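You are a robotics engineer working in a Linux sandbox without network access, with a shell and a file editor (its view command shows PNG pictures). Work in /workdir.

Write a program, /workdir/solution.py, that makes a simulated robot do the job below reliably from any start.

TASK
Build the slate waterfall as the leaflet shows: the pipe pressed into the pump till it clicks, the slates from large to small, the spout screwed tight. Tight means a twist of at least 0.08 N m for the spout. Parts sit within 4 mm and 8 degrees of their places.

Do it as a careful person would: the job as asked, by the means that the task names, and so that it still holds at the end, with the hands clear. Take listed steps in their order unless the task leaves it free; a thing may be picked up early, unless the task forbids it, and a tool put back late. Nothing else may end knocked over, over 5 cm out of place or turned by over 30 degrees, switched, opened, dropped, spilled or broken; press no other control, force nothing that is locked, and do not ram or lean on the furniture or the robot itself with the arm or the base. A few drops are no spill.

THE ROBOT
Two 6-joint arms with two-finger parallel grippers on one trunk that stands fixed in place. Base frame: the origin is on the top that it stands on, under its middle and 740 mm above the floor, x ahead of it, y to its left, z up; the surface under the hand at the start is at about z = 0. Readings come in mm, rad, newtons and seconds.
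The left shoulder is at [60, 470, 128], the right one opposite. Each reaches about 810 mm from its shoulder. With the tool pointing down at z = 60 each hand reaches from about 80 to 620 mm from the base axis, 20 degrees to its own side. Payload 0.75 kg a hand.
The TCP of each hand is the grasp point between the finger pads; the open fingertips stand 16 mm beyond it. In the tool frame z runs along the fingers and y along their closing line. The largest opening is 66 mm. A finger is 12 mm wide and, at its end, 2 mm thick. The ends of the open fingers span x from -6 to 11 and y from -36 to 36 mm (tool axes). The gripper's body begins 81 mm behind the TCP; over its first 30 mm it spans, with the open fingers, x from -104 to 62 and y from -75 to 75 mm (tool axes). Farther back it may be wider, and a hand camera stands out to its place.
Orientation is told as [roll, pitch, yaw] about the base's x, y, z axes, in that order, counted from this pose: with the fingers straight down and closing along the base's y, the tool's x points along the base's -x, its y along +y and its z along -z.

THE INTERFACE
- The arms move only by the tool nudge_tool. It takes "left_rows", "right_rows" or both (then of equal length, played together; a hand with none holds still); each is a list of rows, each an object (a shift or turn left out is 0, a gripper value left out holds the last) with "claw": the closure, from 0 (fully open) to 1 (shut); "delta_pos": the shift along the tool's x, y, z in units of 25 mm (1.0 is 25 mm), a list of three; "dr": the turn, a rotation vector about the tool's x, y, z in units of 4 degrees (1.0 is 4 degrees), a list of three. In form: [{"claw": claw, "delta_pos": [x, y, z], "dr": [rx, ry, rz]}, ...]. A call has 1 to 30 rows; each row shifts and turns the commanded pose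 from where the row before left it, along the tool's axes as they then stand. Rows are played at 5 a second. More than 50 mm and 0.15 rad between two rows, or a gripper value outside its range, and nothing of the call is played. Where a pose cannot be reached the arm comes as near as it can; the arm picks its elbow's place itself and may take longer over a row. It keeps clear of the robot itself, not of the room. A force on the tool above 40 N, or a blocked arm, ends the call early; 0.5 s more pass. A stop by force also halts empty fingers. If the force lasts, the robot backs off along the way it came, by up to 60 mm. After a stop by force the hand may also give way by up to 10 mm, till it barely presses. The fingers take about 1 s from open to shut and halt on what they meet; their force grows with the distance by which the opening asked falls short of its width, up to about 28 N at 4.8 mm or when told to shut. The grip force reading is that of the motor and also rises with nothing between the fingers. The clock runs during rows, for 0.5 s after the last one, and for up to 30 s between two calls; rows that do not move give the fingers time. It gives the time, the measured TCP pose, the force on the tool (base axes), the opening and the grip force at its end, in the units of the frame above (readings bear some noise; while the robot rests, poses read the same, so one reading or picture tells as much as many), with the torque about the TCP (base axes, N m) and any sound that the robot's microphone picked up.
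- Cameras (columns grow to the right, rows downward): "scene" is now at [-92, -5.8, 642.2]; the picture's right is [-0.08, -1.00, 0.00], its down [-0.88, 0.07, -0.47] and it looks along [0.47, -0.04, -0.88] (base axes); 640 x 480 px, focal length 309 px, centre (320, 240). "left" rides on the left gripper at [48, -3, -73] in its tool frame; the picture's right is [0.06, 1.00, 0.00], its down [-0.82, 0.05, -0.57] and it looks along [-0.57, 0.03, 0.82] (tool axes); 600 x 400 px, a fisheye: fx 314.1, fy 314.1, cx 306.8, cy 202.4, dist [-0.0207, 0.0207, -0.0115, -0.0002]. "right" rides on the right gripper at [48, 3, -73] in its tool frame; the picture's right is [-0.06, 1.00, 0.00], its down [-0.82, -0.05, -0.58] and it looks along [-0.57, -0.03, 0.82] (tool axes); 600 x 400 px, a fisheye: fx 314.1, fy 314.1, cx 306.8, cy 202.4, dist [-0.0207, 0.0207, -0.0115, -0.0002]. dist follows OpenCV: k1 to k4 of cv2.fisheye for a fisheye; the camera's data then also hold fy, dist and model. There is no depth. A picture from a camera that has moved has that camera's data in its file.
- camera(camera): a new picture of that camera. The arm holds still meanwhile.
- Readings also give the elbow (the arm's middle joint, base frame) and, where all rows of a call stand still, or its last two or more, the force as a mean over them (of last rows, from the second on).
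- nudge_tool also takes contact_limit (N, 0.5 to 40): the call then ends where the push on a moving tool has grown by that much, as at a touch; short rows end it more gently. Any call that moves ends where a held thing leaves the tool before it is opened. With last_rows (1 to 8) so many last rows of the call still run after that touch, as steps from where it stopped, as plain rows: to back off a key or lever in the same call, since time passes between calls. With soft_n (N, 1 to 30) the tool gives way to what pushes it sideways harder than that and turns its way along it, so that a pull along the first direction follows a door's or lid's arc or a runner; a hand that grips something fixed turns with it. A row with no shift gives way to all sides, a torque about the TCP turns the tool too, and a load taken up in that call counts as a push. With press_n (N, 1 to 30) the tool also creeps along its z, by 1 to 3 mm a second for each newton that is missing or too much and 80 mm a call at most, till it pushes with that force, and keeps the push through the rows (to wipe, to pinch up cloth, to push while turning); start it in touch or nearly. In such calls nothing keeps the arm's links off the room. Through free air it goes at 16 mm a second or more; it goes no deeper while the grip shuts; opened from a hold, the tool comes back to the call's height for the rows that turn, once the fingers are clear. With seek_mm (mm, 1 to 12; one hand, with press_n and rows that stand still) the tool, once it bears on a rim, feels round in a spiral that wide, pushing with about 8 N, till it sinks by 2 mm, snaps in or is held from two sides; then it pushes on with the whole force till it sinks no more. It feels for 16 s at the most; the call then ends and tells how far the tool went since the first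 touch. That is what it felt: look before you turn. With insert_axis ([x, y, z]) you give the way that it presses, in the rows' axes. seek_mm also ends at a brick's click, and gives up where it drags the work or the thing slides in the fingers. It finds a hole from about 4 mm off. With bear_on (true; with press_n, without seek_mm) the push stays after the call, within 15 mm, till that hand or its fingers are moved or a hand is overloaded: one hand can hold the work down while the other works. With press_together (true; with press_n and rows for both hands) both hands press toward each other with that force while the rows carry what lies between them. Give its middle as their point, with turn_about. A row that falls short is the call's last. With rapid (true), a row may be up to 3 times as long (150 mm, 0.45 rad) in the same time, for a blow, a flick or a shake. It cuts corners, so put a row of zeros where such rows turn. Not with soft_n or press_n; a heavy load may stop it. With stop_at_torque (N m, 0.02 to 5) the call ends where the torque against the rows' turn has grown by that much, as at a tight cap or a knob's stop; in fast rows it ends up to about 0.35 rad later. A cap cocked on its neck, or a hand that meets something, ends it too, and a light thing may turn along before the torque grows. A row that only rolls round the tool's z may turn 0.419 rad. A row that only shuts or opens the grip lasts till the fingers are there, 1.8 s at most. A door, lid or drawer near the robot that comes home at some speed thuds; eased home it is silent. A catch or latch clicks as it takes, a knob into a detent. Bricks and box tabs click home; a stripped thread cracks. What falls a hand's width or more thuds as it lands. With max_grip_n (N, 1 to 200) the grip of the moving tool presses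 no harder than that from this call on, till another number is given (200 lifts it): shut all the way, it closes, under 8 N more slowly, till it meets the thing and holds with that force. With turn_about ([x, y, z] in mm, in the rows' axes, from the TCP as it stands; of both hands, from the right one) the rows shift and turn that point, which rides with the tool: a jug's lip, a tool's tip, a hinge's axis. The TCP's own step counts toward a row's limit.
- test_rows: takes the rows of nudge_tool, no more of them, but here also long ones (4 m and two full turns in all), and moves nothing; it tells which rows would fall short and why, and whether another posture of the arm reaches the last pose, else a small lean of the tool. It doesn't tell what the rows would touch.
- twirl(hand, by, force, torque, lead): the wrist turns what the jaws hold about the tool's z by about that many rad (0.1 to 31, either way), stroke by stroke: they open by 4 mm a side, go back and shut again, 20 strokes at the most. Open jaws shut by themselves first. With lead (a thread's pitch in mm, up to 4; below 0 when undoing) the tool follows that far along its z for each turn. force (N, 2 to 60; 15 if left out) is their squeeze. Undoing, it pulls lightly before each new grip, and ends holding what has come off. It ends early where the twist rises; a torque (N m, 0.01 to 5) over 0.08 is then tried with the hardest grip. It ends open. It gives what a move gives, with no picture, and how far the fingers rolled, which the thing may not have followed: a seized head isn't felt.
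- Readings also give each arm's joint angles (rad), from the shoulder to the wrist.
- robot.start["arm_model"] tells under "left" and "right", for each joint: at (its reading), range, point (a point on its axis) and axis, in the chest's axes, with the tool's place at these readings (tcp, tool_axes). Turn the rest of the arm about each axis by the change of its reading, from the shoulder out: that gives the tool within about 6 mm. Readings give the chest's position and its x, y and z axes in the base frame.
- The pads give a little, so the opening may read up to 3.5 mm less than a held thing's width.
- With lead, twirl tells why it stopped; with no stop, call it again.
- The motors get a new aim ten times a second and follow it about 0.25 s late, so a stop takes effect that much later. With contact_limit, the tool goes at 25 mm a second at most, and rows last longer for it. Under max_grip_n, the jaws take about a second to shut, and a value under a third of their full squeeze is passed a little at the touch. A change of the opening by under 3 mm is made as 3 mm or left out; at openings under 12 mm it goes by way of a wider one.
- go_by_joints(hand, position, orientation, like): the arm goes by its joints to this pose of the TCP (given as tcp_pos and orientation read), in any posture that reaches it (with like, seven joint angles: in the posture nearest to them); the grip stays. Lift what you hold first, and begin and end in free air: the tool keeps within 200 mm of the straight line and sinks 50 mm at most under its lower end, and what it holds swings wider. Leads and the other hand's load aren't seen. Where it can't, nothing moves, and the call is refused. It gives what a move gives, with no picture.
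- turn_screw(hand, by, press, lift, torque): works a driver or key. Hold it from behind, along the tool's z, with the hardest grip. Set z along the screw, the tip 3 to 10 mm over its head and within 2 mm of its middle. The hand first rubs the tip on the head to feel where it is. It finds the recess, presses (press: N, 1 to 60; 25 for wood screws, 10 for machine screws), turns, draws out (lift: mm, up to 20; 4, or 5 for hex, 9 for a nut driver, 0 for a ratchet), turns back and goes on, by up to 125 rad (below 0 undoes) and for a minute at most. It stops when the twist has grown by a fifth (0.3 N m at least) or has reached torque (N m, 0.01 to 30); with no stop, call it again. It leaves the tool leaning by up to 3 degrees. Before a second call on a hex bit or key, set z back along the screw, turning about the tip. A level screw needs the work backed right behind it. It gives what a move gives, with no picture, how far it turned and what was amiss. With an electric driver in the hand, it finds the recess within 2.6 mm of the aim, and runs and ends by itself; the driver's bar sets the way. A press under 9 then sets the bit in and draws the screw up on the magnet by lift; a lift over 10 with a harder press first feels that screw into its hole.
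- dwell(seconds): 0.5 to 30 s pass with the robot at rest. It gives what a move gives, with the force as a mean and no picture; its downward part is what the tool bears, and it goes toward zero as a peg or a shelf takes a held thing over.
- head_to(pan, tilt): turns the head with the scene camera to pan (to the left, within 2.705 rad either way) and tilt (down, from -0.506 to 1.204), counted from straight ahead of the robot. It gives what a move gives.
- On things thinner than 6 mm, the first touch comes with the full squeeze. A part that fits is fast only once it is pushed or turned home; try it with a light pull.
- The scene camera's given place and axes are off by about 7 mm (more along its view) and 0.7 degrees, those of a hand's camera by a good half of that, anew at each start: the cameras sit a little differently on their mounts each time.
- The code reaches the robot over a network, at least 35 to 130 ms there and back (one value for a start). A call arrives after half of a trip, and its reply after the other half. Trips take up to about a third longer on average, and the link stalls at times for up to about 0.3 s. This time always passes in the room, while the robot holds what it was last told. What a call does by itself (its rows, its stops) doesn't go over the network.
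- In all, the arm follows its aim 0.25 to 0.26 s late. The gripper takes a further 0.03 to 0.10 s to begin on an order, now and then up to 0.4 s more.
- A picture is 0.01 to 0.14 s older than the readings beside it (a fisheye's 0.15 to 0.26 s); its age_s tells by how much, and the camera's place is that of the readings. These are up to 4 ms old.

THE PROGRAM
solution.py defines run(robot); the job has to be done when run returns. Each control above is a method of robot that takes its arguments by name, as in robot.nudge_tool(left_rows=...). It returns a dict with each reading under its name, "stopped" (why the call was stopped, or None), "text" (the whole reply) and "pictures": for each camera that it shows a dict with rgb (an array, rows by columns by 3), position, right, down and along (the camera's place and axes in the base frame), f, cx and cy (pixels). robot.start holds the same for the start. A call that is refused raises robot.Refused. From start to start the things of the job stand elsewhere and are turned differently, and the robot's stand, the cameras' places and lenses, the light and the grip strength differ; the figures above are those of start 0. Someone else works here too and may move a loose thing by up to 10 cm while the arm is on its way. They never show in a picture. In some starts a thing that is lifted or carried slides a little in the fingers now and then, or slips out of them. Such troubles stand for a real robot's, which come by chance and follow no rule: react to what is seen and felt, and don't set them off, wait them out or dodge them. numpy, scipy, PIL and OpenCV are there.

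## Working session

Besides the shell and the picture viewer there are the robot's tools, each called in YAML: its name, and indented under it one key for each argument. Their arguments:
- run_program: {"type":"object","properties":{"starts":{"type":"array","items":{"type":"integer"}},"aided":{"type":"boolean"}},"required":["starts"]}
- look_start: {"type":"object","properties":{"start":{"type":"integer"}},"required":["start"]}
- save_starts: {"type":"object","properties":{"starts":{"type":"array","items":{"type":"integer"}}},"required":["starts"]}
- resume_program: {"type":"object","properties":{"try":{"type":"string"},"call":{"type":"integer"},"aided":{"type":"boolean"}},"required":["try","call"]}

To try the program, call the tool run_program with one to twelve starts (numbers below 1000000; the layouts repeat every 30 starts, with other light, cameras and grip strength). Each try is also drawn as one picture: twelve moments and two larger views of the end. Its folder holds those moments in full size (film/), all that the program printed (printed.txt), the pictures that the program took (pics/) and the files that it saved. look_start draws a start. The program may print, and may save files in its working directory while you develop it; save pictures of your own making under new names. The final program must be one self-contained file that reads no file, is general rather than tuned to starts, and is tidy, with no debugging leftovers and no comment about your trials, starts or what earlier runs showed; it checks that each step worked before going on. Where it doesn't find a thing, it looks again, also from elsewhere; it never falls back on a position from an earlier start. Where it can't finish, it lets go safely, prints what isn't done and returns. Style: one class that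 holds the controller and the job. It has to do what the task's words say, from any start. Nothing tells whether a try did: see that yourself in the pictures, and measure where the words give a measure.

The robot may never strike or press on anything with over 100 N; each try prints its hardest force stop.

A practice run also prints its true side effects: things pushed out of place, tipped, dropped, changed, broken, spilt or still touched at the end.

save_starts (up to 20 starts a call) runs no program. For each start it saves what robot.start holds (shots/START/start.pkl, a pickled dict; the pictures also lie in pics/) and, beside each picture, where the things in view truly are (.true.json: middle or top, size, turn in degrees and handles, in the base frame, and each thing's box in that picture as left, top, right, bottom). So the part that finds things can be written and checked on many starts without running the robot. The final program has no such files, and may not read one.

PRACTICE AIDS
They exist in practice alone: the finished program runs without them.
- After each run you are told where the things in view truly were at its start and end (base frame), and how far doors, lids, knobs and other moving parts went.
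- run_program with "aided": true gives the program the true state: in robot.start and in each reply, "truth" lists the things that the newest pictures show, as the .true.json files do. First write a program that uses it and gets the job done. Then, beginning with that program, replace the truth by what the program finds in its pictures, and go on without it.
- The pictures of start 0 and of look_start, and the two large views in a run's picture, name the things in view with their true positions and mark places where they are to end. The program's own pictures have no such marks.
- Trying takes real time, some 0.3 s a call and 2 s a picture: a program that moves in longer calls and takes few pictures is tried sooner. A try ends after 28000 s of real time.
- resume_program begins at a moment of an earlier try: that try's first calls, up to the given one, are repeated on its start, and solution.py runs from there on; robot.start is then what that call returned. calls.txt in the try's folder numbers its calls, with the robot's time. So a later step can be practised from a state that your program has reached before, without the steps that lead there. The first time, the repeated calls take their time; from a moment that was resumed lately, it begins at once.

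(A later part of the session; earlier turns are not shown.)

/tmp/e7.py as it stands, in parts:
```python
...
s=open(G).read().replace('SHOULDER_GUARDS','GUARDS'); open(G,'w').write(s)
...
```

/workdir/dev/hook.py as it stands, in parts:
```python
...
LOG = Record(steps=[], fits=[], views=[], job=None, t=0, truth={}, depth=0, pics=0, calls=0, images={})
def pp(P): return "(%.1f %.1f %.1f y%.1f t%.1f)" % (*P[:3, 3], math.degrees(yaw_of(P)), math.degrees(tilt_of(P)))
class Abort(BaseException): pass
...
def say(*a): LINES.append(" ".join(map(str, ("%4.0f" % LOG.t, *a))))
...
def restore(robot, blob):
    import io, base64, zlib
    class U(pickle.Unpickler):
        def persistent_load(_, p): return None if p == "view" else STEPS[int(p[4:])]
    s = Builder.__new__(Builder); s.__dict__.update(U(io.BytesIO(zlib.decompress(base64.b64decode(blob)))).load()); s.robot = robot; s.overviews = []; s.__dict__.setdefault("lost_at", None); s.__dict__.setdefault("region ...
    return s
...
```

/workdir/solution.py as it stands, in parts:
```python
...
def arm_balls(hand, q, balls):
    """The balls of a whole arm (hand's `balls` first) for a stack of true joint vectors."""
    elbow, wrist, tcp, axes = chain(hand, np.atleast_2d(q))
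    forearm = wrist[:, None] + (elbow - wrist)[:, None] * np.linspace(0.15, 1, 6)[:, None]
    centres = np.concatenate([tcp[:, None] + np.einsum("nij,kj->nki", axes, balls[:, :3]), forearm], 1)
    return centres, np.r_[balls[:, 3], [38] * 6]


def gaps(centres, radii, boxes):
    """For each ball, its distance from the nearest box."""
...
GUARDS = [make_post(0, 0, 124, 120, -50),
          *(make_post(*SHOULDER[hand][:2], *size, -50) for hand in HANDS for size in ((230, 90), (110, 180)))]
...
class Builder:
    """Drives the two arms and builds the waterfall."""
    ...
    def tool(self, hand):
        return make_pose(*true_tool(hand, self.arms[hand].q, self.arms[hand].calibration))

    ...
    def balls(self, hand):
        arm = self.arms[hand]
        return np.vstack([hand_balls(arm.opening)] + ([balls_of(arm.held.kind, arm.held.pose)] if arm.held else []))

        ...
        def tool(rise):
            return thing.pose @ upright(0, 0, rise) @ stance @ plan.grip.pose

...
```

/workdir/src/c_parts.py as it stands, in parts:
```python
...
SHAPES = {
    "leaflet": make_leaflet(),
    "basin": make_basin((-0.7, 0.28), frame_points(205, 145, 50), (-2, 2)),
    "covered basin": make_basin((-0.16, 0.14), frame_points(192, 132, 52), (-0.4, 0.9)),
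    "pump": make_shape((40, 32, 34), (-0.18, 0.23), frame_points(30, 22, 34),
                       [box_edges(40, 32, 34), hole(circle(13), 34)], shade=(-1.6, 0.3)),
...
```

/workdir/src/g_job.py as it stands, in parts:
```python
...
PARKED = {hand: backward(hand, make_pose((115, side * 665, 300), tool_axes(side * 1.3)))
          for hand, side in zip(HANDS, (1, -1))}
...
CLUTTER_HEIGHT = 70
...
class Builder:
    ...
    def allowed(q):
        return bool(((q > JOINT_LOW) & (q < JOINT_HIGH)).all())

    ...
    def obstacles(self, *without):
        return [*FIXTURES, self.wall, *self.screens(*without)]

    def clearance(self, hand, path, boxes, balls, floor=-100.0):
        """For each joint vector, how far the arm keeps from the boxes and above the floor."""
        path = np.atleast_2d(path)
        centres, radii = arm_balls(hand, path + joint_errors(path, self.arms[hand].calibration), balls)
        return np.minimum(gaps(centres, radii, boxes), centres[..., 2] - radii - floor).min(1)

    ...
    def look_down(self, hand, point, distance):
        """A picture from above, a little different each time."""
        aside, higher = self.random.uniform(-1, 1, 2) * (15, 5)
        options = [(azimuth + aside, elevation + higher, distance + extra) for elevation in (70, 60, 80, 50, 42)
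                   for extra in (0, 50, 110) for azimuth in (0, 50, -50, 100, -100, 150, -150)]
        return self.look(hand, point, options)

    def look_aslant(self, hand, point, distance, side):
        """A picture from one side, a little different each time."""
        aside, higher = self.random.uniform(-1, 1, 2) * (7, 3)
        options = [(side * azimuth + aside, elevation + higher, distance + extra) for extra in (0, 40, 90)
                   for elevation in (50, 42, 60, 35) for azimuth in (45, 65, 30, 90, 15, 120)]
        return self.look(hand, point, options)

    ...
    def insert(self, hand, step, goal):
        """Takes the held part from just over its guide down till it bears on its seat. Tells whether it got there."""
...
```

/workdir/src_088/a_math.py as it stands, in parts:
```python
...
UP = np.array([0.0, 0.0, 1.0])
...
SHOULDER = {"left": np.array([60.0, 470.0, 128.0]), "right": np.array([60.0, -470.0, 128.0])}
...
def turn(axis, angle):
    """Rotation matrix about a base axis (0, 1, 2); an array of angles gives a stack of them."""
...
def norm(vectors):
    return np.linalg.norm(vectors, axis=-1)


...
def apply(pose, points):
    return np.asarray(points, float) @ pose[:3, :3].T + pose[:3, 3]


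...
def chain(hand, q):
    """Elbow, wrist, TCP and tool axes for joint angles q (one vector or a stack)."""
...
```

View /workdir/view/a.png

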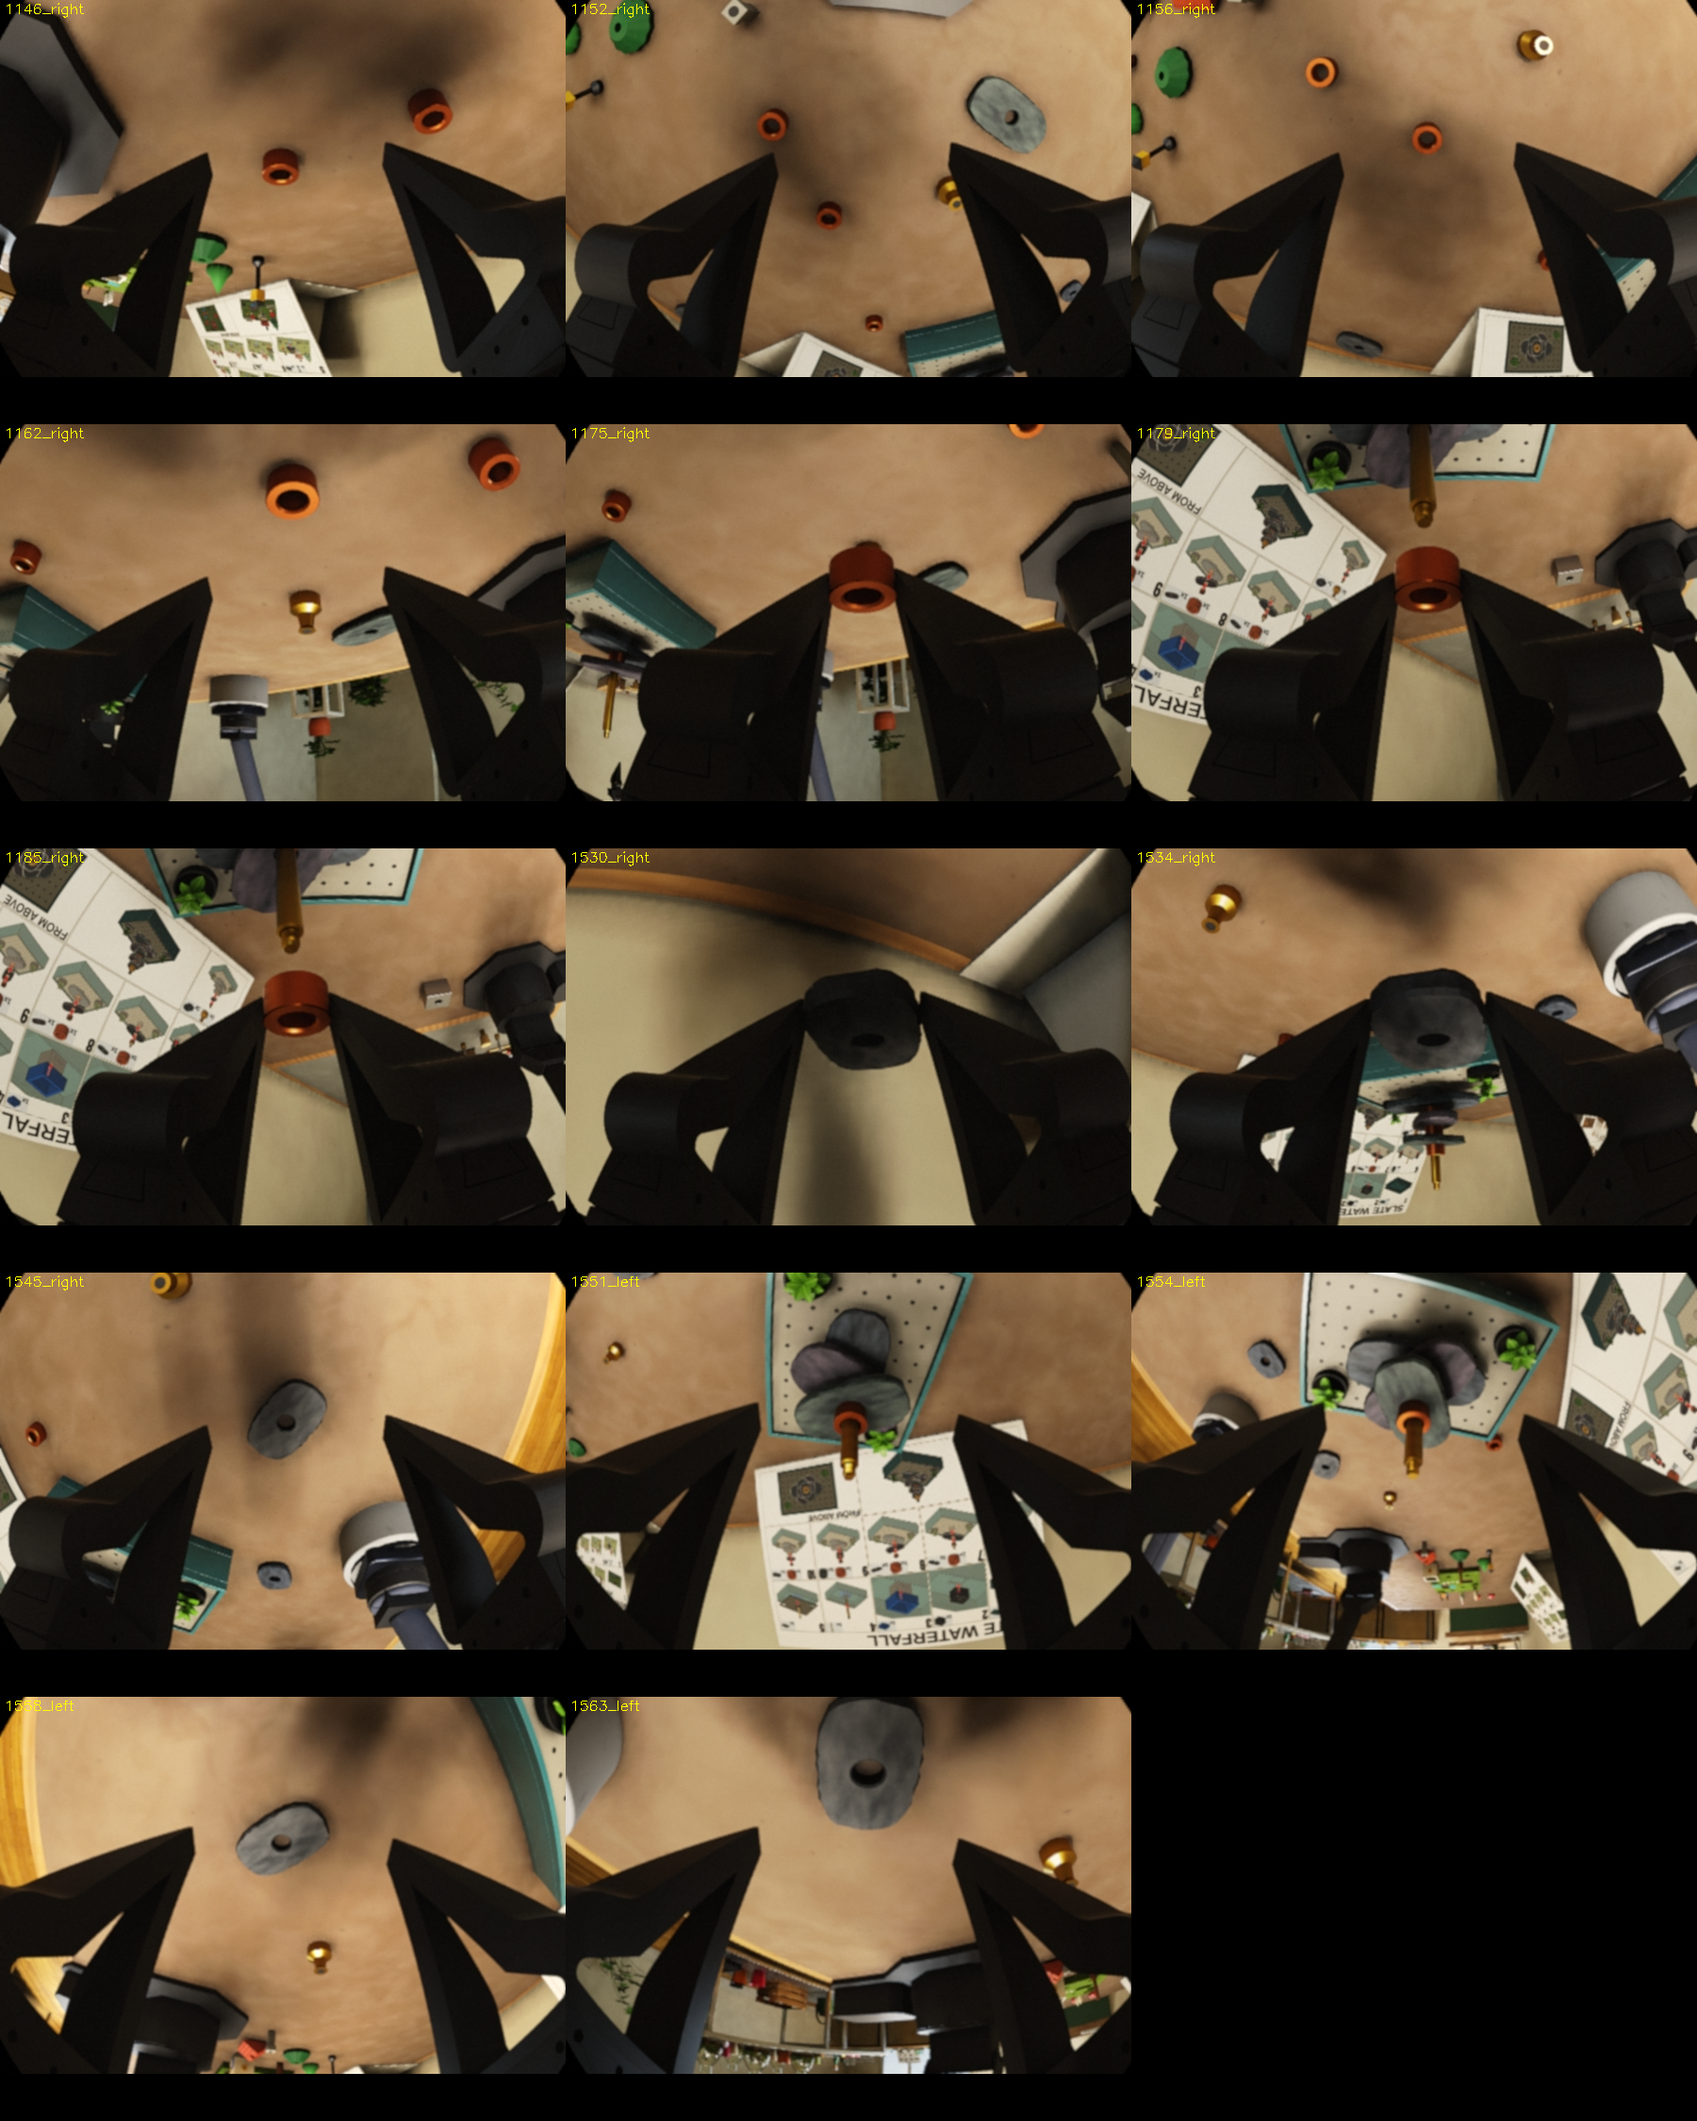

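```bash
cd /workdir; python3 - <<'EOF'
import glob,re,collections
C=collections.Counter()
for f in sorted(glob.glob('runs/*/log.txt')):
    if int(f.split('/')[1][:3])<45: continue
    L=open(f).read().splitlines()
    for i,l in enumerate(L):
        if ' REPLY ' in l and ' None ' not in l[:40]:
            handled=any('TROUBLE' in m for m in L[i+1:i+3])
            key=(handled,re.sub(r'[-\d.]+','#',l[5:110]))
            C[key]+=1
            if not handled or 'force' in l[:120]: print(f, '|',L[i-1][:90],'|',l[:170],'|',L[i+1][:80])
for k,v in C.most_common(): print(v,k)
EOF
```

```text
runs/049_start99/log.txt |  144 calibrated right [0.34, 0.41, 0.29, 0.38, 0.43, 0.33, 0.29] [ 0.5 -0.4  0.1 -0.5 -2.2 |  150 REPLY nudge_tool stopped in row 25 (right hand): the force on the tool passed its limit at 47 N (the readings are from after the stop); the commanded pose is now the |  150 TROUBLE in confirm the right arm was stopped: stopped in row 25 (right hand
runs/051_start129/log.txt |  165 pick jacket left lean 24 w 50 cost 6.0 from (196.5 349.2 0.0 y175.8 t0.0) to (301.4 4 |  177 REPLY nudge_tool stopped in row 7 (left hand): the force on the tool passed its limit at 48 N (the readings are from after the stop); the commanded pose is now the m |  177 TROUBLE in pick the left arm was stopped: stopped in row 7 (left hand): the
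runs/051_start129/log.txt |  191 pick jacket left lean 24 w 50 cost 6.3 from (196.5 349.2 -0.0 y175.7 t0.0) to (301.4  |  203 REPLY nudge_tool stopped in row 7 (left hand): the force on the tool passed its limit at 41 N (the readings are from after the stop); the commanded pose is now the m |  203 TROUBLE in pick the left arm was stopped: stopped in row 7 (left hand): the
runs/051_start129/log.txt |  216 pick jacket left lean 30 w 50 cost 6.7 from (196.5 349.1 -0.0 y175.6 t0.0) to (301.4  |  227 REPLY nudge_tool stopped in row 7 (left hand): the force on the tool passed its limit at 49 N (the readings are from after the stop); the commanded pose is now the m |  227 TROUBLE in pick the left arm was stopped: stopped in row 7 (left hand): the
runs/053_start159/log.txt |  174 pick jacket left lean 24 w 50 cost 6.3 from (196.0 349.4 0.0 y175.6 t0.0) to (301.8 4 |  186 REPLY nudge_tool stopped in row 7 (left hand): the force on the tool passed its limit at 42 N (the readings are from after the stop); the commanded pose is now the m |  186 TROUBLE in pick the left arm was stopped: stopped in row 7 (left hand): the
runs/053_start159/log.txt |  202 pick jacket left lean 24 w 50 cost 6.9 from (196.1 349.4 0.0 y175.6 t0.0) to (301.8 4 |  214 REPLY nudge_tool stopped in row 7 (left hand): the force on the tool passed its limit at 42 N (the readings are from after the stop); the commanded pose is now the m |  214 TROUBLE in pick the left arm was stopped: stopped in row 7 (left hand): the
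23 (True, 'REPLY nudge_tool stopped in row # (right hand): the held thing left the tool; the commanded pose is now t')
9 (True, 'REPLY nudge_tool stopped in row # (left hand): the held thing left the tool; the commanded pose is now th')
5 (True, 'REPLY nudge_tool stopped in row # (left hand): the force on the tool passed its limit at # N (the readin')
1 (True, 'REPLY nudge_tool stopped in row # (right hand): the force on the tool passed its limit at # N (the read')
```

```bash
cd /workdir; python3 - <<'EOF'
L=[l.split() for l in open('runs/089_start369/calls.txt') if l[0].isdigit()]
L=[(int(l[0]),float(l[1]),l[3]) for l in L]
def show(a,b):
    print(' '.join(('\n%d@%.0f '%m[:2] if m[2]=='go_by_joints' else '')+'%s:%.1f'%(m[2][:2],m[1]-n[1]) for n,m in zip(L,L[1:]) if a<m[1]<b and m[2]!='test_rows'))
show(1640,2100); print('-----'); show(95,400)
EOF
```

```text
nu:4.6 dw:1.1 ca:0.1 nu:4.4 nu:2.0 
1692@1652 go:0.8 dw:1.1 ca:0.0 nu:1.5 nu:0.8 nu:0.8 nu:0.8 nu:0.7 nu:0.8 nu:0.8 nu:0.8 nu:1.4 dw:1.3 nu:2.3 dw:1.2 ca:0.1 nu:4.8 
1709@1672 go:0.8 dw:1.1 ca:0.1 nu:0.8 nu:0.8 nu:0.8 nu:1.0 nu:0.8 nu:0.7 nu:0.8 nu:0.8 nu:0.9 nu:0.8 nu:2.6 nu:1.8 nu:3.3 nu:1.4 dw:1.1 ca:0.0 nu:4.4 dw:1.1 ca:0.1 nu:7.6 nu:1.4 nu:6.0 dw:1.0 ca:0.1 nu:5.0 dw:1.1 ca:0.1 nu:4.1 nu:1.5 
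1741@1726 go:0.8 dw:1.1 ca:0.1 nu:1.5 nu:0.8 nu:0.9 nu:0.8 nu:0.8 nu:1.0 nu:0.9 nu:0.8 nu:3.5 nu:5.0 nu:0.8 nu:0.8 nu:1.0 nu:1.0 nu:1.1 nu:1.0 nu:1.0 nu:1.0 nu:1.0 nu:1.0 nu:1.0 nu:1.0 nu:1.0 nu:1.1 nu:0.9 nu:1.0 nu:1.0 nu:1.1 nu:1.0 nu:1.1 nu:0.9 nu:1.0 nu:6.6 nu:2.6 
1778@1775 go:0.8 nu:0.7 nu:0.8 nu:1.2 dw:1.3 nu:0.7 nu:0.8 nu:1.0 nu:1.0 nu:1.0 nu:1.1 nu:0.9 nu:1.0 nu:1.1 nu:1.2 nu:1.1 nu:1.0 nu:1.1 nu:1.0 nu:1.0 nu:1.1 nu:0.9 nu:1.0 nu:1.0 nu:1.0 nu:0.9 nu:1.0 nu:1.4 nu:6.6 nu:2.6 
1808@1812 go:0.7 nu:0.8 nu:0.8 nu:0.8 nu:0.8 nu:1.3 dw:1.3 nu:0.8 nu:0.8 nu:0.8 nu:1.0 nu:1.0 nu:1.0 nu:1.0 nu:1.0 nu:1.0 nu:1.0 nu:0.9 nu:1.0 nu:1.0 nu:1.0 nu:0.9 nu:1.0 nu:1.0 nu:1.0 nu:1.1 nu:0.9 nu:1.0 nu:1.0 nu:1.2 nu:6.6 nu:2.6 
1840@1850 go:0.7 nu:1.0 nu:0.7 nu:0.8 nu:1.2 dw:1.3 nu:0.8 nu:0.7 nu:0.8 nu:1.0 nu:1.0 nu:0.9 nu:1.1 nu:1.0 nu:1.0 nu:1.0 nu:0.9 nu:1.0 nu:1.0 nu:1.0 nu:1.0 nu:0.9 nu:1.0 nu:1.0 nu:1.2 nu:1.0 nu:0.9 nu:1.0 nu:1.2 nu:6.6 nu:2.6 
1871@1888 go:0.8 nu:0.7 nu:0.8 nu:0.8 nu:1.2 dw:1.3 nu:0.8 nu:0.8 nu:0.8 nu:1.0 nu:1.0 nu:0.9 nu:1.0 nu:1.1 nu:1.0 nu:1.0 nu:0.9 nu:1.0 nu:1.0 nu:1.0 nu:1.0 nu:0.9 nu:1.0 nu:1.0 nu:1.0 nu:1.0 nu:0.9 nu:1.0 nu:1.2 nu:6.6 nu:2.6 
1902@1925 go:0.7 nu:0.8 nu:0.8 nu:0.8 nu:0.8 nu:1.3 dw:1.3 nu:0.8 nu:0.9 nu:0.7 nu:1.0 nu:1.0 nu:1.0 nu:1.0 nu:1.0 nu:0.9 nu:1.0 nu:1.0 nu:1.0 nu:1.0 nu:0.9 nu:1.0 nu:1.0 nu:1.0 nu:1.0 nu:1.0 nu:0.9 nu:1.0 nu:1.0 nu:1.2 nu:6.6 nu:2.5 
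1934@1963 go:0.8 nu:0.8 nu:0.8 nu:0.8 nu:1.3 dw:1.3 nu:0.8 nu:0.8 nu:0.8 nu:0.9 nu:1.0 nu:1.0 nu:1.0 nu:1.1 nu:0.9 nu:1.2 nu:1.0 nu:1.1 nu:1.0 nu:0.9 nu:1.0 nu:1.0 nu:1.0 nu:1.0 nu:0.9 nu:1.0 nu:1.0 nu:0.9 nu:0.8 nu:1.2 nu:6.6 nu:2.4 
1966@2001 go:0.7 nu:0.8 nu:0.8 nu:0.8 nu:0.8 nu:1.3 dw:1.3 nu:0.8 nu:0.8 nu:1.1 nu:4.8 nu:3.6 nu:2.0 nu:4.8 nu:1.4 dw:1.1 ca:0.0 nu:4.4 dw:1.1 ca:0.1 nu:5.1 dw:1.1 ca:0.0 nu:4.4 dw:1.1 ca:0.1 nu:1.7 
1993@2047 go:0.8 nu:6.6 nu:1.6
-----
nu:2.9 dw:1.0 ca:0.1 nu:4.4 dw:1.1 ca:0.1 nu:6.2 dw:1.1 ca:0.0 nu:5.3 dw:1.1 ca:0.1 nu:3.1 
55@122 go:2.1 dw:1.1 ca:0.1 nu:4.9 dw:1.1 ca:0.1 nu:4.0 dw:1.1 ca:0.0 nu:4.5 nu:2.0 
66@142 go:0.7 dw:1.1 ca:0.1 nu:1.3 nu:0.8 nu:1.0 nu:0.7 nu:0.8 nu:0.8 nu:0.8 nu:0.7 nu:1.4 dw:1.3 nu:2.4 dw:1.1 ca:0.1 nu:3.4 
83@160 go:0.8 dw:1.0 ca:0.1 nu:2.1 dw:1.1 ca:0.1 nu:0.8 nu:0.8 nu:0.7 nu:0.8 nu:0.8 nu:0.8 nu:0.8 nu:0.7 nu:0.8 nu:0.8 nu:0.8 nu:0.7 nu:2.5 nu:2.4 nu:2.2 nu:1.1 dw:1.1 ca:0.1 nu:5.0 dw:1.1 ca:0.1 nu:5.5 dw:1.1 ca:0.1 nu:2.0 nu:2.0 
120@202 go:0.8 dw:1.0 ca:0.1 nu:1.1 nu:0.8 nu:0.8 nu:0.8 nu:0.7 nu:0.8 nu:0.8 nu:0.8 nu:2.0 dw:1.3 nu:2.3 dw:1.1 ca:0.1 nu:3.8 
137@221 go:0.8 dw:1.1 ca:0.1 nu:1.8 dw:1.0 ca:0.1 nu:0.9 nu:0.7 nu:0.8 nu:0.8 nu:0.8 nu:0.8 nu:0.7 nu:0.8 nu:0.8 nu:0.8 nu:0.9 nu:0.7 nu:0.8 nu:0.8 nu:0.8 nu:0.9 nu:0.7 nu:0.8 nu:1.2 nu:2.2 nu:2.0 dw:1.1 ca:0.0 nu:4.6 dw:1.1 ca:0.1 nu:6.4 dw:1.1 ca:0.0 nu:5.3 dw:1.1 ca:0.1 nu:3.6 nu:1.8 
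188@274 go:0.8 dw:1.1 ca:0.0 nu:3.4 nu:0.8 nu:0.7 nu:0.8 nu:0.8 nu:0.8 nu:0.7 nu:0.8 nu:1.4 dw:1.3 nu:2.4 dw:1.1 ca:0.0 nu:6.8 nu:2.8 
206@300 go:0.8 dw:1.1 ca:0.0 nu:1.8 dw:1.1 ca:0.1 nu:0.8 nu:0.8 nu:0.8 nu:0.8 nu:0.7 nu:0.8 nu:0.8 nu:0.8 nu:0.8 nu:0.7 nu:0.9 nu:0.8 nu:0.8 nu:0.9 nu:2.0 nu:2.2 nu:2.9 nu:1.4 dw:1.1 ca:0.0 nu:5.6 dw:1.1 ca:0.1 nu:3.5 nu:1.6 
237@338 go:0.8 dw:1.1 ca:0.0 nu:1.6 nu:0.8 nu:0.8 nu:0.7 nu:0.8 nu:0.8 nu:0.8 nu:0.8 nu:1.4 dw:1.2 nu:2.0 nu:2.0 nu:1.2 nu:1.2 nu:1.9 nu:3.6 nu:1.6 dw:1.1 ca:0.1 nu:5.0 dw:1.1 ca:0.1 nu:6.1 dw:1.0 ca:0.1 nu:5.7 nu:2.0 
267@386 go:0.8 dw:1.1 ca:0.1 nu:1.7 nu:0.8 nu:0.8 nu:0.8 nu:0.9 nu:0.7 nu:0.8 nu:0.8 nu:1.4 dw:1.3 nu:2.4
```

```bash
cd /workdir; cat > dev/exp24.py <<'EOF'
_tr = Builder.travel
def travel(s, h, goal):
    q0 = s.arms[h].q; r = _tr(s, h, goal)
    if r:
        a = s.arms[h]; say("travel", h, "from", np.round(q0, 2).tolist(), "goal", np.round(goal, 2).tolist(), "q", np.round(a.q, 2).tolist(), "tcp", pp(s.tool(h)), "F", a.force, "guards %.0f" % gaps(*arm_balls(h, goal, s.balls(h)), GUARDS).min())
    if LOG.t > 135: raise Abort("enough")
    return r
Builder.travel = travel
_rz = Builder.rezero
def rezero(s, h):
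    a = s.arms[h]; say("rezero", h, "aim", np.round(a.aim, 2).tolist(), "q", np.round(a.q, 2).tolist(), "F", a.force); _rz(s, h)
Builder.rezero = rezero
EOF
cat src/[a-z]_*.py dev/hook.py dev/exp24.py > solution.py; python3 -c "import solution"
```

```text
(no output)
```

run_program:
  starts: [369]

```text
start 369: the program ran to its end; ended at 137 s after 61 calls; force stops 0; side effects: none; picture: runs/092_start369/film.png
truly, at the start (base frame, mm): waterfall basin middle [299.0, 54.0, 28.0], turned -26.0 degrees; cordless pump middle [314.0, 298.0, 17.0], turned 110.0 degrees; filter jacket middle [190.0, 352.0, 13.0], turned -4.0 degrees; basin deck middle [391.0, 436.0, 11.0], turned -170.0 degrees; largest slate middle [301.0, -198.0, 5.0], turned 10.0 degrees; spacer middle [229.0, -118.0, 7.0], turned 6.0 degrees; large slate middle [422.0, -372.0, 5.0], turned -1.0 degrees; spacer middle [375.0, -124.0, 7.0], turned -144.0 degrees; middle slate middle [104.0, -268.0, 5.0], turned -70.0 degrees; spacer middle [219.0, -333.0, 7.0], turned 147.0 degrees; small slate middle [608.0, -290.0, 5.0], turned -106.0 degrees; spacer middle [290.0, -296.0, 7.0], turned 84.0 degrees; smallest slate middle [119.0, 73.0, 5.0], turned -81.0 degrees; plant cup middle [128.0, -46.0, 33.0], turned 96.0 degrees; plant cup middle [478.0, -293.0, 33.0], turned -46.0 degrees; riser pipe middle [222.0, 423.0, 84.0], turned -101.0 degrees
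truly, at the end (base frame, mm): waterfall basin middle [299.0, 54.0, 28.0], turned -26.0 degrees; cordless pump middle [314.0, 298.0, 17.0], turned 110.0 degrees; filter jacket middle [190.0, 352.0, 13.0], turned -4.0 degrees; basin deck middle [391.0, 436.0, 11.0], turned -170.0 degrees; largest slate middle [301.0, -198.0, 5.0], turned 10.0 degrees; spacer middle [229.0, -118.0, 7.0], turned 6.0 degrees; large slate middle [422.0, -372.0, 5.0], turned -1.0 degrees; spacer middle [375.0, -124.0, 7.0], turned -144.0 degrees; middle slate middle [104.0, -268.0, 5.0], turned -70.0 degrees; spacer middle [219.0, -333.0, 7.0], turned 147.0 degrees; small slate middle [608.0, -290.0, 5.0], turned -106.0 degrees; spacer middle [290.0, -296.0, 7.0], turned 84.0 degrees; smallest slate middle [119.0, 73.0, 5.0], turned -81.0 degrees; plant cup middle [128.0, -46.0, 33.0], turned 96.0 degrees; plant cup middle [478.0, -293.0, 33.0], turned -46.0 degrees; riser pipe middle [222.0, 423.0, 84.0], turned -101.0 degrees
Abort('enough')
rec 0 tests 0 END t=137 cpu=15 pics=18 mem=271
```

```bash
cd /workdir; cut -c1-250 runs/092_start369/log.txt | tail -32; R=089_start369; grep camera runs/$R/calls.txt | awk '{print NR, $0}' > /tmp/cams.txt; ls runs/$R/pics/*.png | xargs -n1 basename | sed 's/.png//' | sort -n | grep -v '^000' > /tmp/pics.txt; paste /tmp/cams.txt /tmp/pics.txt | awk '($3>90 && $3<145)' | while read a b t s c n; do echo $b $t $n $(cut -c1-150 runs/$R/pics/$n.json); done; for f in $(ls runs/092_start369/pics/*.json | tail -6); do echo $f $(cut -c1-150 $f); done
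```

```text
   5 travel left from [-0.87, 0.1, 1.3, 0.0, 1.76, -0.87] goal [1.3, -0.48, 1.79, 0.0, 1.84, -0.0] q [1.32, -0.48, 1.8, -0.01, 1.84, 0.01] tcp (112.9 663.9 296.6 y-105.4 t1.2) F [1.1 2.7 3. ] guards 179
  10 travel right from [-0.0, -0.06, 1.51, 0.0, 1.71, -0.01] goal [-1.3, -0.48, 1.79, 0.0, 1.84, 0.0] q [-1.32, -0.49, 1.79, 0.02, 1.83, -0.01] tcp (113.4 -664.4 300.6 y105.3 t1.0) F [ 2.5 -2.6  2.8] guards 179
  17 survey -> leaflets [array([471.5,  48.7]), array([ 467.4, -832.2]), array([291.9, 946.6])] jacket(195,344)0.97 deck(394,426)0.96 small(607,-286)0.95 large(424,-371)0.95 smallest(124,75)0.94 middle(108,-262)0.93 largest(303,-194)0.93 pipe(223,425
  33 travel left from [1.32, -0.48, 1.8, -0.02, 1.84, 0.02] goal [-1.04, -0.01, 1.52, -0.0, 1.54, 0.01] q [-1.04, -0.03, 1.52, 0.0, 1.54, 0.01] tcp (249.4 148.8 254.4 y120.1 t6.3) F [-0.3  3.1 -2.7] guards 211
  39 travel left from [-1.04, -0.02, 1.52, 0.0, 1.54, 0.01] goal [-0.88, 0.32, 1.14, 0.03, 1.7, 1.2] q [-0.88, 0.31, 1.13, 0.03, 1.7, 1.2] tcp (344.9 124.4 237.7 y60.8 t1.1) F [-4.7  3.9 -2.3] guards 197
  46 travel left from [-0.88, 0.31, 1.13, 0.03, 1.7, 1.2] goal [-1.2, 0.3, 1.16, 0.03, 1.71, -1.22] q [-1.2, 0.29, 1.16, 0.04, 1.71, -1.22] tcp (222.2 56.2 234.9 y179.9 t0.9) F [ 1.6 -3.8  1.2] guards 187
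  51 travel left from [-1.2, 0.29, 1.16, 0.04, 1.71, -1.22] goal [-1.04, -0.26, 2.1, 0.03, 0.93, -0.01] q [-1.04, -0.27, 2.1, 0.04, 0.93, -0.02] tcp (235.9 169.6 174.0 y119.8 t23.8) F [ 1.1 -3.4  1.6] guards 183
  58 travel left from [-1.04, -0.28, 2.1, 0.04, 0.93, -0.02] goal [-0.99, 0.58, 0.76, 0.12, 1.79, 2.06] q [-0.99, 0.57, 0.73, 0.12, 1.8, 2.05] tcp (357.9 49.6 229.5 y5.4 t5.8) F [-4.7  6.  -4.3] guards 192
  70 travel left from [-0.99, 0.57, 0.74, 0.12, 1.8, 2.05] goal [-1.12, 0.53, 0.83, -0.04, 1.76, -2.13] q [-1.13, 0.52, 0.82, -0.03, 1.76, -2.13] tcp (264.9 6.5 226.2 y-124.9 t5.3) F [ 1.  -1.1 -0.6] guards 193
  81 travel left from [-1.13, 0.53, 0.82, -0.03, 1.77, -2.13] goal [-0.68, 0.55, 1.03, -0.3, 1.68, 1.81] q [-0.68, 0.53, 1.03, -0.3, 1.68, 1.81] tcp (400.9 112.7 174.3 y34.7 t19.7) F [ 0.6 -1.1  1.1] guards 192
  91 travel left from [-0.68, 0.53, 1.03, -0.3, 1.69, 1.81] goal [-1.43, 0.52, 1.09, 0.37, 1.67, -1.89] q [-1.43, 0.51, 1.07, 0.38, 1.67, -1.9] tcp (193.5 2.1 172.7 y-154.4 t20.3) F [ 0.6 -2.1  0.3] guards 104
  96 travel left from [-1.43, 0.51, 1.07, 0.38, 1.68, -1.89] goal [-1.65, -0.31, 1.96, 0.44, 1.35, -1.23] q [-1.67, -0.31, 1.95, 0.46, 1.36, -1.24] tcp (111.6 162.6 234.5 y150.0 t25.9) F [-0.1 -4.7  1.6] guards 145
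  97 calibrated left [0.33, 0.4, 0.3, 0.35, 0.45, 0.39, 0.44, 0.35, 0.43] [ 0.1 -0.  -0.3 -2.1 -1.5  2.1] [-3.1 -1.5  2.1]
 100 travel left from [-1.67, -0.31, 1.95, 0.46, 1.36, -1.24] goal [-1.22, 0.17, 1.67, 0.22, 1.19, -0.93] q [-1.22, 0.16, 1.66, 0.23, 1.19, -0.94] tcp (240.0 77.0 151.2 y158.1 t14.1) F [-2.   4.2 -1.8] guards 147
 105 travel left from [-1.23, 0.16, 1.66, 0.23, 1.19, -0.94] goal [-0.82, 0.17, 1.69, -0.23, 1.15, 1.02] q [-0.82, 0.16, 1.68, -0.23, 1.15, 1.01] tcp (323.3 122.1 144.9 y78.2 t17.7) F [ 0.5 -1.3  0.5] guards 202
 106 inspect -> left basin (301.4 49.1 -0.0 y153.7 t0.0)
 113 travel left from [-0.82, 0.16, 1.68, -0.23, 1.15, 1.01] goal [-1.44, -0.82, 2.21, 0.31, 1.86, -1.83] q [-1.47, -0.83, 2.2, 0.31, 1.86, -1.87] tcp (122.9 376.5 242.8 y-155.6 t15.6) F [-1.5 -1.   2.6] guards 50
 119 travel left from [-1.47, -0.83, 2.2, 0.32, 1.86, -1.87] goal [0.66, -0.73, 2.15, -0.2, 1.81, 1.78] q [0.7, -0.74, 2.16, -0.22, 1.82, 1.8] tcp (187.7 512.3 243.9 y112.1 t15.0) F [-0.3 -0.6 -3. ] guards 59
 120 resolve -> True pipe #57
 120 confirm -> True left pipe (223.6 422.3 5.1 y0.2 t4.2) 1.74 #59
 120 install ======== pump
 120 landed -> False
 123 REPLY nudge_tool None ["left hand out of reach, approached as far as the arm can: row 5 (row 5: the arm can't take that pose from this posture; short by 17.0 mm and 0.035 rad)"]
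 123 rezero left aim [-0.24, -0.29, 2.28, -0.25, 1.06, 1.21] q [0.96, -1.16, 2.2, -0.26, 2.09, 2.05] F [0.5 1.1 2.3]
 126 travel left from [0.7, -0.74, 2.16, -0.22, 1.82, 1.8] goal [-0.23, -0.29, 2.29, -0.25, 1.07, 1.21] q [-0.23, -0.29, 2.28, -0.24, 1.07, 1.21] tcp (314.5 362.3 119.6 y102.8 t15.9) F [ 1.3 -0.3  0.6] guards 111
 132 travel left from [-0.24, -0.29, 2.28, -0.24, 1.06, 1.21] goal [-1.01, -0.26, 2.29, 0.38, 1.09, -1.5] q [-1.01, -0.26, 2.29, 0.39, 1.09, -1.51] tcp (251.6 276.3 113.6 y-163.0 t17.8) F [1.2 1.4 0.5] guards 110
 137 travel left from [-1.01, -0.26, 2.29, 0.39, 1.09, -1.5] goal [-0.59, -0.07, 1.98, 0.08, 1.41, 0.19] q [-0.59, -0.07, 1.98, 0.07, 1.41, 0.19] tcp (308.8 313.4 134.8 y133.1 t8.6) F [-3.2  1.  -2.4] guards 161
41 93.6 052_left {"position": [49.4, 200.9, 277.4], "right": [0.4197, 0.9077, -0.0046], "down": [0.4195, -0.1894, 0.8878], "along": [0.8049, -0.3746, -0.4602], "f": 31
44 97.6 056_left {"position": [182.8, 102.7, 208.5], "right": [0.2907, 0.9567, 0.0133], "down": [0.6187, -0.1985, 0.7601], "along": [0.7298, -0.2128, -0.6496], "f": 31
47 103.2 060_left {"position": [331.2, 195.2, 198.7], "right": [0.9913, -0.1309, -0.0128], "down": [-0.0743, -0.6378, 0.7666], "along": [-0.1086, -0.7591, -0.6419], "f"
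50 110.5 064_left {"position": [69.9, 351.7, 297.4], "right": [-0.4965, 0.8675, -0.0305], "down": [0.5065, 0.3181, 0.8015], "along": [0.705, 0.3825, -0.5972], "f": 314.
53 117.0 068_left {"position": [154.1, 573.1, 300.2], "right": [0.8888, 0.4555, -0.0507], "down": [0.3362, -0.5728, 0.7476], "along": [0.3116, -0.6815, -0.6622], "f": 3
57 123.4 073_left {"position": [290.2, 428.2, 175.9], "right": [0.9573, 0.2884, -0.0214], "down": [0.2068, -0.6312, 0.7475], "along": [0.2021, -0.72, -0.6639], "f": 314
60 129.5 077_left {"position": [189.0, 259.0, 165.6], "right": [-0.3708, 0.9287, 0.0113], "down": [0.5408, 0.2059, 0.8156], "along": [0.7551, 0.3085, -0.5785], "f": 314
63 134.6 080_left {"position": [278.6, 342.1, 215.1], "right": [0.6673, 0.743, 0.0521], "down": [0.6618, -0.6236, 0.416], "along": [0.3415, -0.2432, -0.9079], "f": 314.
68 143.0 086_left {"position": [287.5, 361.2, 136.2], "right": [0.9161, 0.3998, -0.0305], "down": [0.2775, -0.5775, 0.7677], "along": [0.2893, -0.7118, -0.64], "f": 314
runs/092_start369/pics/056_left.json {"position": [181.3, 103.0, 208.0], "right": [0.2906, 0.9567, 0.0162], "down": [0.6137, -0.1994, 0.7639], "along": [0.734, -0.212, -0.645], "f": 314.1
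runs/092_start369/pics/060_left.json {"position": [330.7, 195.5, 198.9], "right": [0.9922, -0.1237, -0.012], "down": [-0.0705, -0.6395, 0.7656], "along": [-0.1024, -0.7588, -0.6434], "f":
runs/092_start369/pics/064_left.json {"position": [68.3, 350.6, 297.4], "right": [-0.5012, 0.8648, -0.03], "down": [0.504, 0.3198, 0.8024], "along": [0.7035, 0.387, -0.5961], "f": 314.1,
runs/092_start369/pics/068_left.json {"position": [152.0, 571.6, 301.2], "right": [0.8858, 0.4607, -0.0559], "down": [0.3439, -0.571, 0.7454], "along": [0.3114, -0.6795, -0.6643], "f": 31
runs/092_start369/pics/073_left.json {"position": [290.4, 428.2, 175.5], "right": [0.9566, 0.2905, -0.0227], "down": [0.209, -0.6298, 0.7482], "along": [0.2031, -0.7204, -0.6632], "f": 31
runs/092_start369/pics/077_left.json {"position": [189.2, 258.8, 166.4], "right": [-0.3687, 0.9295, 0.0083], "down": [0.5374, 0.2059, 0.8178], "along": [0.7584, 0.3061, -0.5755], "f": 314
```

```bash
cd /workdir; grep -H "out of reach" runs/0[5-9]*/log.txt | cut -c1-230 | tail -40; ls runs/0[5-9]*/log.txt | wc -l; sed -n '/^JOINT_SIGN\|^SHOULDER\|^JOINT_LOW\|^JOINT_HIGH/p' src/a_math.py; sed -n '/^def chain/,/^def true_tool/p' src/a_math.py
```

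```text
runs/055_start165/log.txt: 116 REPLY nudge_tool None ['left hand out of reach, approached as far as the arm can: row 6 (row 6: joint 5 at its end (1 is at the shoulder); short by 9.0 mm and 0.017 rad)']
runs/056_start200/log.txt: 722 REPLY nudge_tool None ["left hand out of reach, approached as far as the arm can: row 1 (row 1: the arm would meet the robot's body; short by 6.0 mm and 0.0 rad)"]
runs/056_start200/log.txt: 780 REPLY nudge_tool None ["left hand out of reach, approached as far as the arm can: row 1 (row 1: the arm would meet the robot's body; short by 10.0 mm and 0.017 rad)"]
runs/056_start200/log.txt: 838 REPLY nudge_tool None ["left hand out of reach, approached as far as the arm can: row 1 (row 1: the arm would meet the robot's body; short by 6.0 mm and 0.0 rad)"]
runs/056_start200/log.txt: 906 REPLY nudge_tool None ["left hand out of reach, approached as far as the arm can: row 1 (row 1: the arm would meet the robot's body; short by 4.0 mm and 0.0 rad)"]
runs/056_start200/log.txt: 972 REPLY nudge_tool None ["left hand out of reach, approached as far as the arm can: row 1 (row 1: the arm would meet the robot's body; short by 5.0 mm and 0.0 rad)"]
runs/065_start204/log.txt: 258 REPLY nudge_tool None ["left hand out of reach, approached as far as the arm can: row 6 (row 6: the arm can't take that pose from this posture; short by 30.0 mm and 0.07 rad)"]
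runs/070_start217/log.txt: 122 REPLY nudge_tool None ["left hand out of reach, approached as far as the arm can: row 6 (row 6: the arm can't take that pose from this posture; short by 24.0 mm and 0.017 rad)"]
runs/070_start242/log.txt: 249 REPLY nudge_tool None ["left hand out of reach, approached as far as the arm can: row 6 (row 6: the arm can't take that pose from this posture; short by 11.0 mm and 0.035 rad)"]
runs/070_start242/log.txt: 252 REPLY nudge_tool None ['left hand out of reach, approached as far as the arm can: row 6 (row 6: joint 5 at its end (1 is at the shoulder); short by 18.0 mm and 0.017 rad)']
runs/082_start337/log.txt: 121 REPLY nudge_tool None ["left hand out of reach, approached as far as the arm can: row 8 (row 8: the arm can't take that pose from this posture; short by 5.0 mm and 0.035 rad)"]
runs/092_start369/log.txt: 123 REPLY nudge_tool None ["left hand out of reach, approached as far as the arm can: row 5 (row 5: the arm can't take that pose from this posture; short by 17.0 mm and 0.035 rad)"]
115
SHOULDER = {"left": np.array([60.0, 470.0, 128.0]), "right": np.array([60.0, -470.0, 128.0])}
JOINT_SIGN = {"left": np.array([-1, 1, 1, -1, 1, -1]), "right": np.ones(6)}
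JOINT_LOW = np.array([-3.0, -1.765, 0.35, -2.7, 0.22, -2.9])
JOINT_HIGH = np.array([3.0, 1.17, 3.05, 2.7, 2.15, 2.9])
def chain(hand, q):
    """Elbow, wrist, TCP and tool axes for joint angles q (one vector or a stack)."""
    q = np.asarray(q, float)
    upper = turn(2, q[..., 0]) @ turn(1, q[..., 1])
    fore = upper @ turn(1, q[..., 2])
    axes = fore @ turn(2, q[..., 3]) @ turn(1, q[..., 4]) @ turn(2, q[..., 5])
    elbow = SHOULDER[hand] + upper @ UPPER_ARM
    wrist = elbow + FOREARM * fore[..., 2]
    return elbow, wrist, wrist + HAND_LENGTH * axes[..., 2], axes


def forward(hand, q):
    return make_pose(*chain(hand, q)[2:])


def backward(hand, pose):
    """Joint angles with the elbow up that give this pose, or None beyond the reach."""
    wrist = pose[:3, 3] - HAND_LENGTH * pose[:3, 2] - SHOULDER[hand]
    upper, span = norm(UPPER_ARM), norm(wrist)
    if not 40 < span < upper + FOREARM:
        return None
    slope = math.atan2(norm(wrist[:2]), wrist[2])
    shoulder = slope - math.acos((upper ** 2 + span ** 2 - FOREARM ** 2) / (2 * upper * span))
    shoulder -= math.atan2(UPPER_ARM[0], UPPER_ARM[2])
    fore = slope + math.acos((FOREARM ** 2 + span ** 2 - upper ** 2) / (2 * FOREARM * span))
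    waist = math.atan2(wrist[1], wrist[0])
    rest = (turn(2, waist) @ turn(1, fore)).T @ pose[:3, :3]
    roll, bend = math.atan2(rest[1, 2], rest[0, 2]), math.acos(np.clip(rest[2, 2], -1, 1))
    spin = math.atan2(rest[2, 1], -rest[2, 0])
    return np.array([waist, shoulder, fore - shoulder, roll, bend, spin])


def lead(hand, q, way=0.0):
    """How far the commands have to lead the joints, against the arm's weight and against the friction
    of joints that are to move forward (`way` 1) or backward (-1)."""
    elbow, wrist = (((point - SHOULDER[hand]) * turn(2, q[..., 0])[..., 0]).sum(-1) for point in chain(hand, q)[:2])
    weight, friction = np.zeros_like(q), np.zeros_like(q) + (5.7, 0, 8, 2.5, 2.6, 4)
    weight[..., 1], weight[..., 2], friction[..., 1] = (110 - wrist) / 19, (elbow - wrist) / 30, np.abs(wrist) / 39
    return (weight + friction * way) / 1000


def leverage(hand, q, point):
    """How far a point of the tool moves with each joint (3 x 6, mm/rad)."""
    tcp, axes = chain(hand, np.vstack([q, q + 1e-5 * np.eye(6)]))[2:]
    places = tcp + axes @ point
    return (places[1:] - places[0]).T / 1e-5


def thrust(hand, q, point):
    """How far the commands have to lead the joints for each newton with which a point of the tool pushes down."""
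    return -leverage(hand, q, point)[2] / 1000 / JOINT_STIFFNESS


def way_of(change):
    return np.clip(change / 1.2e-3, -1, 1)


# An arm's calibration: joint offsets, the camera's shift and turn on its mount, the base's shift
# and tilt, and the sag of shoulder and elbow at full stretch. These are their expected sizes.
CALIBRATION_SPREAD = np.r_[np.radians([1.0, 0.6, 0.6, 2.5, 2.0, 2.5]), [3.5] * 3, np.radians([0.4] * 3),
                           [2.5, 2.5, 1.5], np.radians([0.12, 0.12]), np.radians([0.3, 0.3])]


def joint_errors(q, calibration):
    errors = np.zeros_like(q) + calibration[:6]
    fore = np.sin(q[..., 1] + q[..., 2])
    errors[..., 1] += calibration[17] * (np.sin(q[..., 1] + 0.2) + fore) / 2
    errors[..., 2] += calibration[18] * fore
    return errors


def base_error(hand, calibration):
    tilt = turn(0, calibration[15]) @ turn(1, calibration[16])
    return make_pose(SHOULDER[hand] - tilt @ SHOULDER[hand] + calibration[12:15], tilt)


def true_tool(hand, q, calibration):
```

```bash
cd /workdir; cp src/g_job.py /tmp/g_before.py; cat src/[a-z]_*.py dev/hook.py > /tmp/devsol.py; cat > /tmp/t3.py <<'EOF'
import sys,glob,base64,zlib,time; sys.path.insert(0,'/tmp')
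from devsol import *
import devsol
def radial(hand,q):
    q=np.atleast_2d(q); return ((chain(hand,q)[1]-SHOULDER[hand])*turn(2,q[:,0])[...,0]).sum(-1)
print(radial('left',np.array([[0.7,-0.74,2.16,-0.22,1.82,1.8],[-0.23,-0.29,2.29,-0.25,1.07,1.21],[0.96,-1.16,2.2,-0.26,2.09,2.05],PARKED['left']])))
def route(self, hand, goal, mode):
    start, boxes, balls = self.arms[hand].q, self.obstacles(), self.balls(hand)
    ends = self.clearance(hand, [start, goal], boxes, balls, CLUTTER_HEIGHT)
    if ends[1] < 8: return None
    for attempt in range(80):
        shares = ([], [0.5], [0.15, 0.85])[min(attempt, 2 - attempt % 2)]
        middles = [start + (goal - start) * share for share in shares]
        way = [0,-1,0,0,.6,0]
        if mode==2 and attempt%4>1: way=[0,-.2,-.9,0,.6,0]
        if mode==3: 
            u=self.random.uniform() if attempt>2 else 0
            way=[0,-1+u,-u,0,.6,0]
        lift = self.random.uniform(0, 0.6) * np.array(way)
        corners = np.array([start, *(q + lift + self.random.normal(size=6) * attempt / 250 for q in middles), goal])
        if not self.allowed(corners[1:]): continue
        path = np.vstack([np.linspace(a, b, int(np.abs(b - a).max() / 0.05) + 3) for a, b in zip(corners, corners[1:])])
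        r=radial(hand,path)
        if mode and r.min() < min(r[0],r[-1],50)-5: continue
        along = np.r_[0, np.cumsum(norm(np.diff(chain(hand, path)[2], axis=0)))]
        needed = np.minimum(np.minimum(ends[0] - 3 + 0.15 * along, ends[1] - 3 + 0.15 * (along[-1] - along)), 28)
        if (self.clearance(hand, path, boxes, balls, CLUTTER_HEIGHT) >= needed).all(): return r.min(),attempt
    return None
res={m:[] for m in range(4)}; R=[]
t0=time.time()
for f in sorted(glob.glob('/workdir/runs/0[78]*/ck_00_*.pkl'))[-30:]:
    s=restore(None,base64.b64encode(zlib.compress(open(f,'rb').read())))
    goals=[PARKED['left']]
    def travel(h,q): goals.append(q); return True
    s.travel=travel; s.picture=lambda h:1; s.arms['left'].opening=66; s.arms['left'].held=None
    for t in s.loose:
        if t.kind in('pipe','pump','jacket','deck'):
            pt=apply(t.pose,.6*SHAPES[t.kind].size[2]*UP); d=180+.5*max(SHAPES[t.kind].size)
            s.look_aslant('left',pt,d,1); s.look_aslant('left',pt,d,-1); s.look_down('left',pt,d)
    for side in(1,-1): s.look_aslant('left',apply(s.basin.pose,35*UP),210,side)
    R+=list(radial('left',np.array(goals)))
    for _ in range(25):
        i,j=s.random.choice(len(goals),2,replace=False); s.arms['left'].q=goals[i]
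        for m in res: res[m].append(route(s,'left',goals[j],m))
    if time.time()-t0>60: break
print('goal radial pct',np.percentile(R,[0,1,3,10,30]))
for m,v in res.items():
    ok=[x for x in v if x]; r=np.array([x[0] for x in ok]); print(m,len(v),'none',len(v)-len(ok),'r<0',(r<0).sum(),'r<20',(r<20).sum(),'r<40',(r<40).sum(),'mean att',np.mean([x[1] for x in ok]))
EOF
python3 /tmp/t3.py
```

```text
[138.2 244.    7.4 202.6]
goal radial pct [106.1 115.1 127.3 145.8 195.8]
0 750 none 0 r<0 6 r<20 6 r<40 14 mean att 0.5546666666666666
1 750 none 0 r<0 0 r<20 0 r<40 0 mean att 0.676
2 750 none 0 r<0 0 r<20 0 r<40 0 mean att 0.388
3 750 none 0 r<0 0 r<20 0 r<40 0 mean att 0.41333333333333333
```

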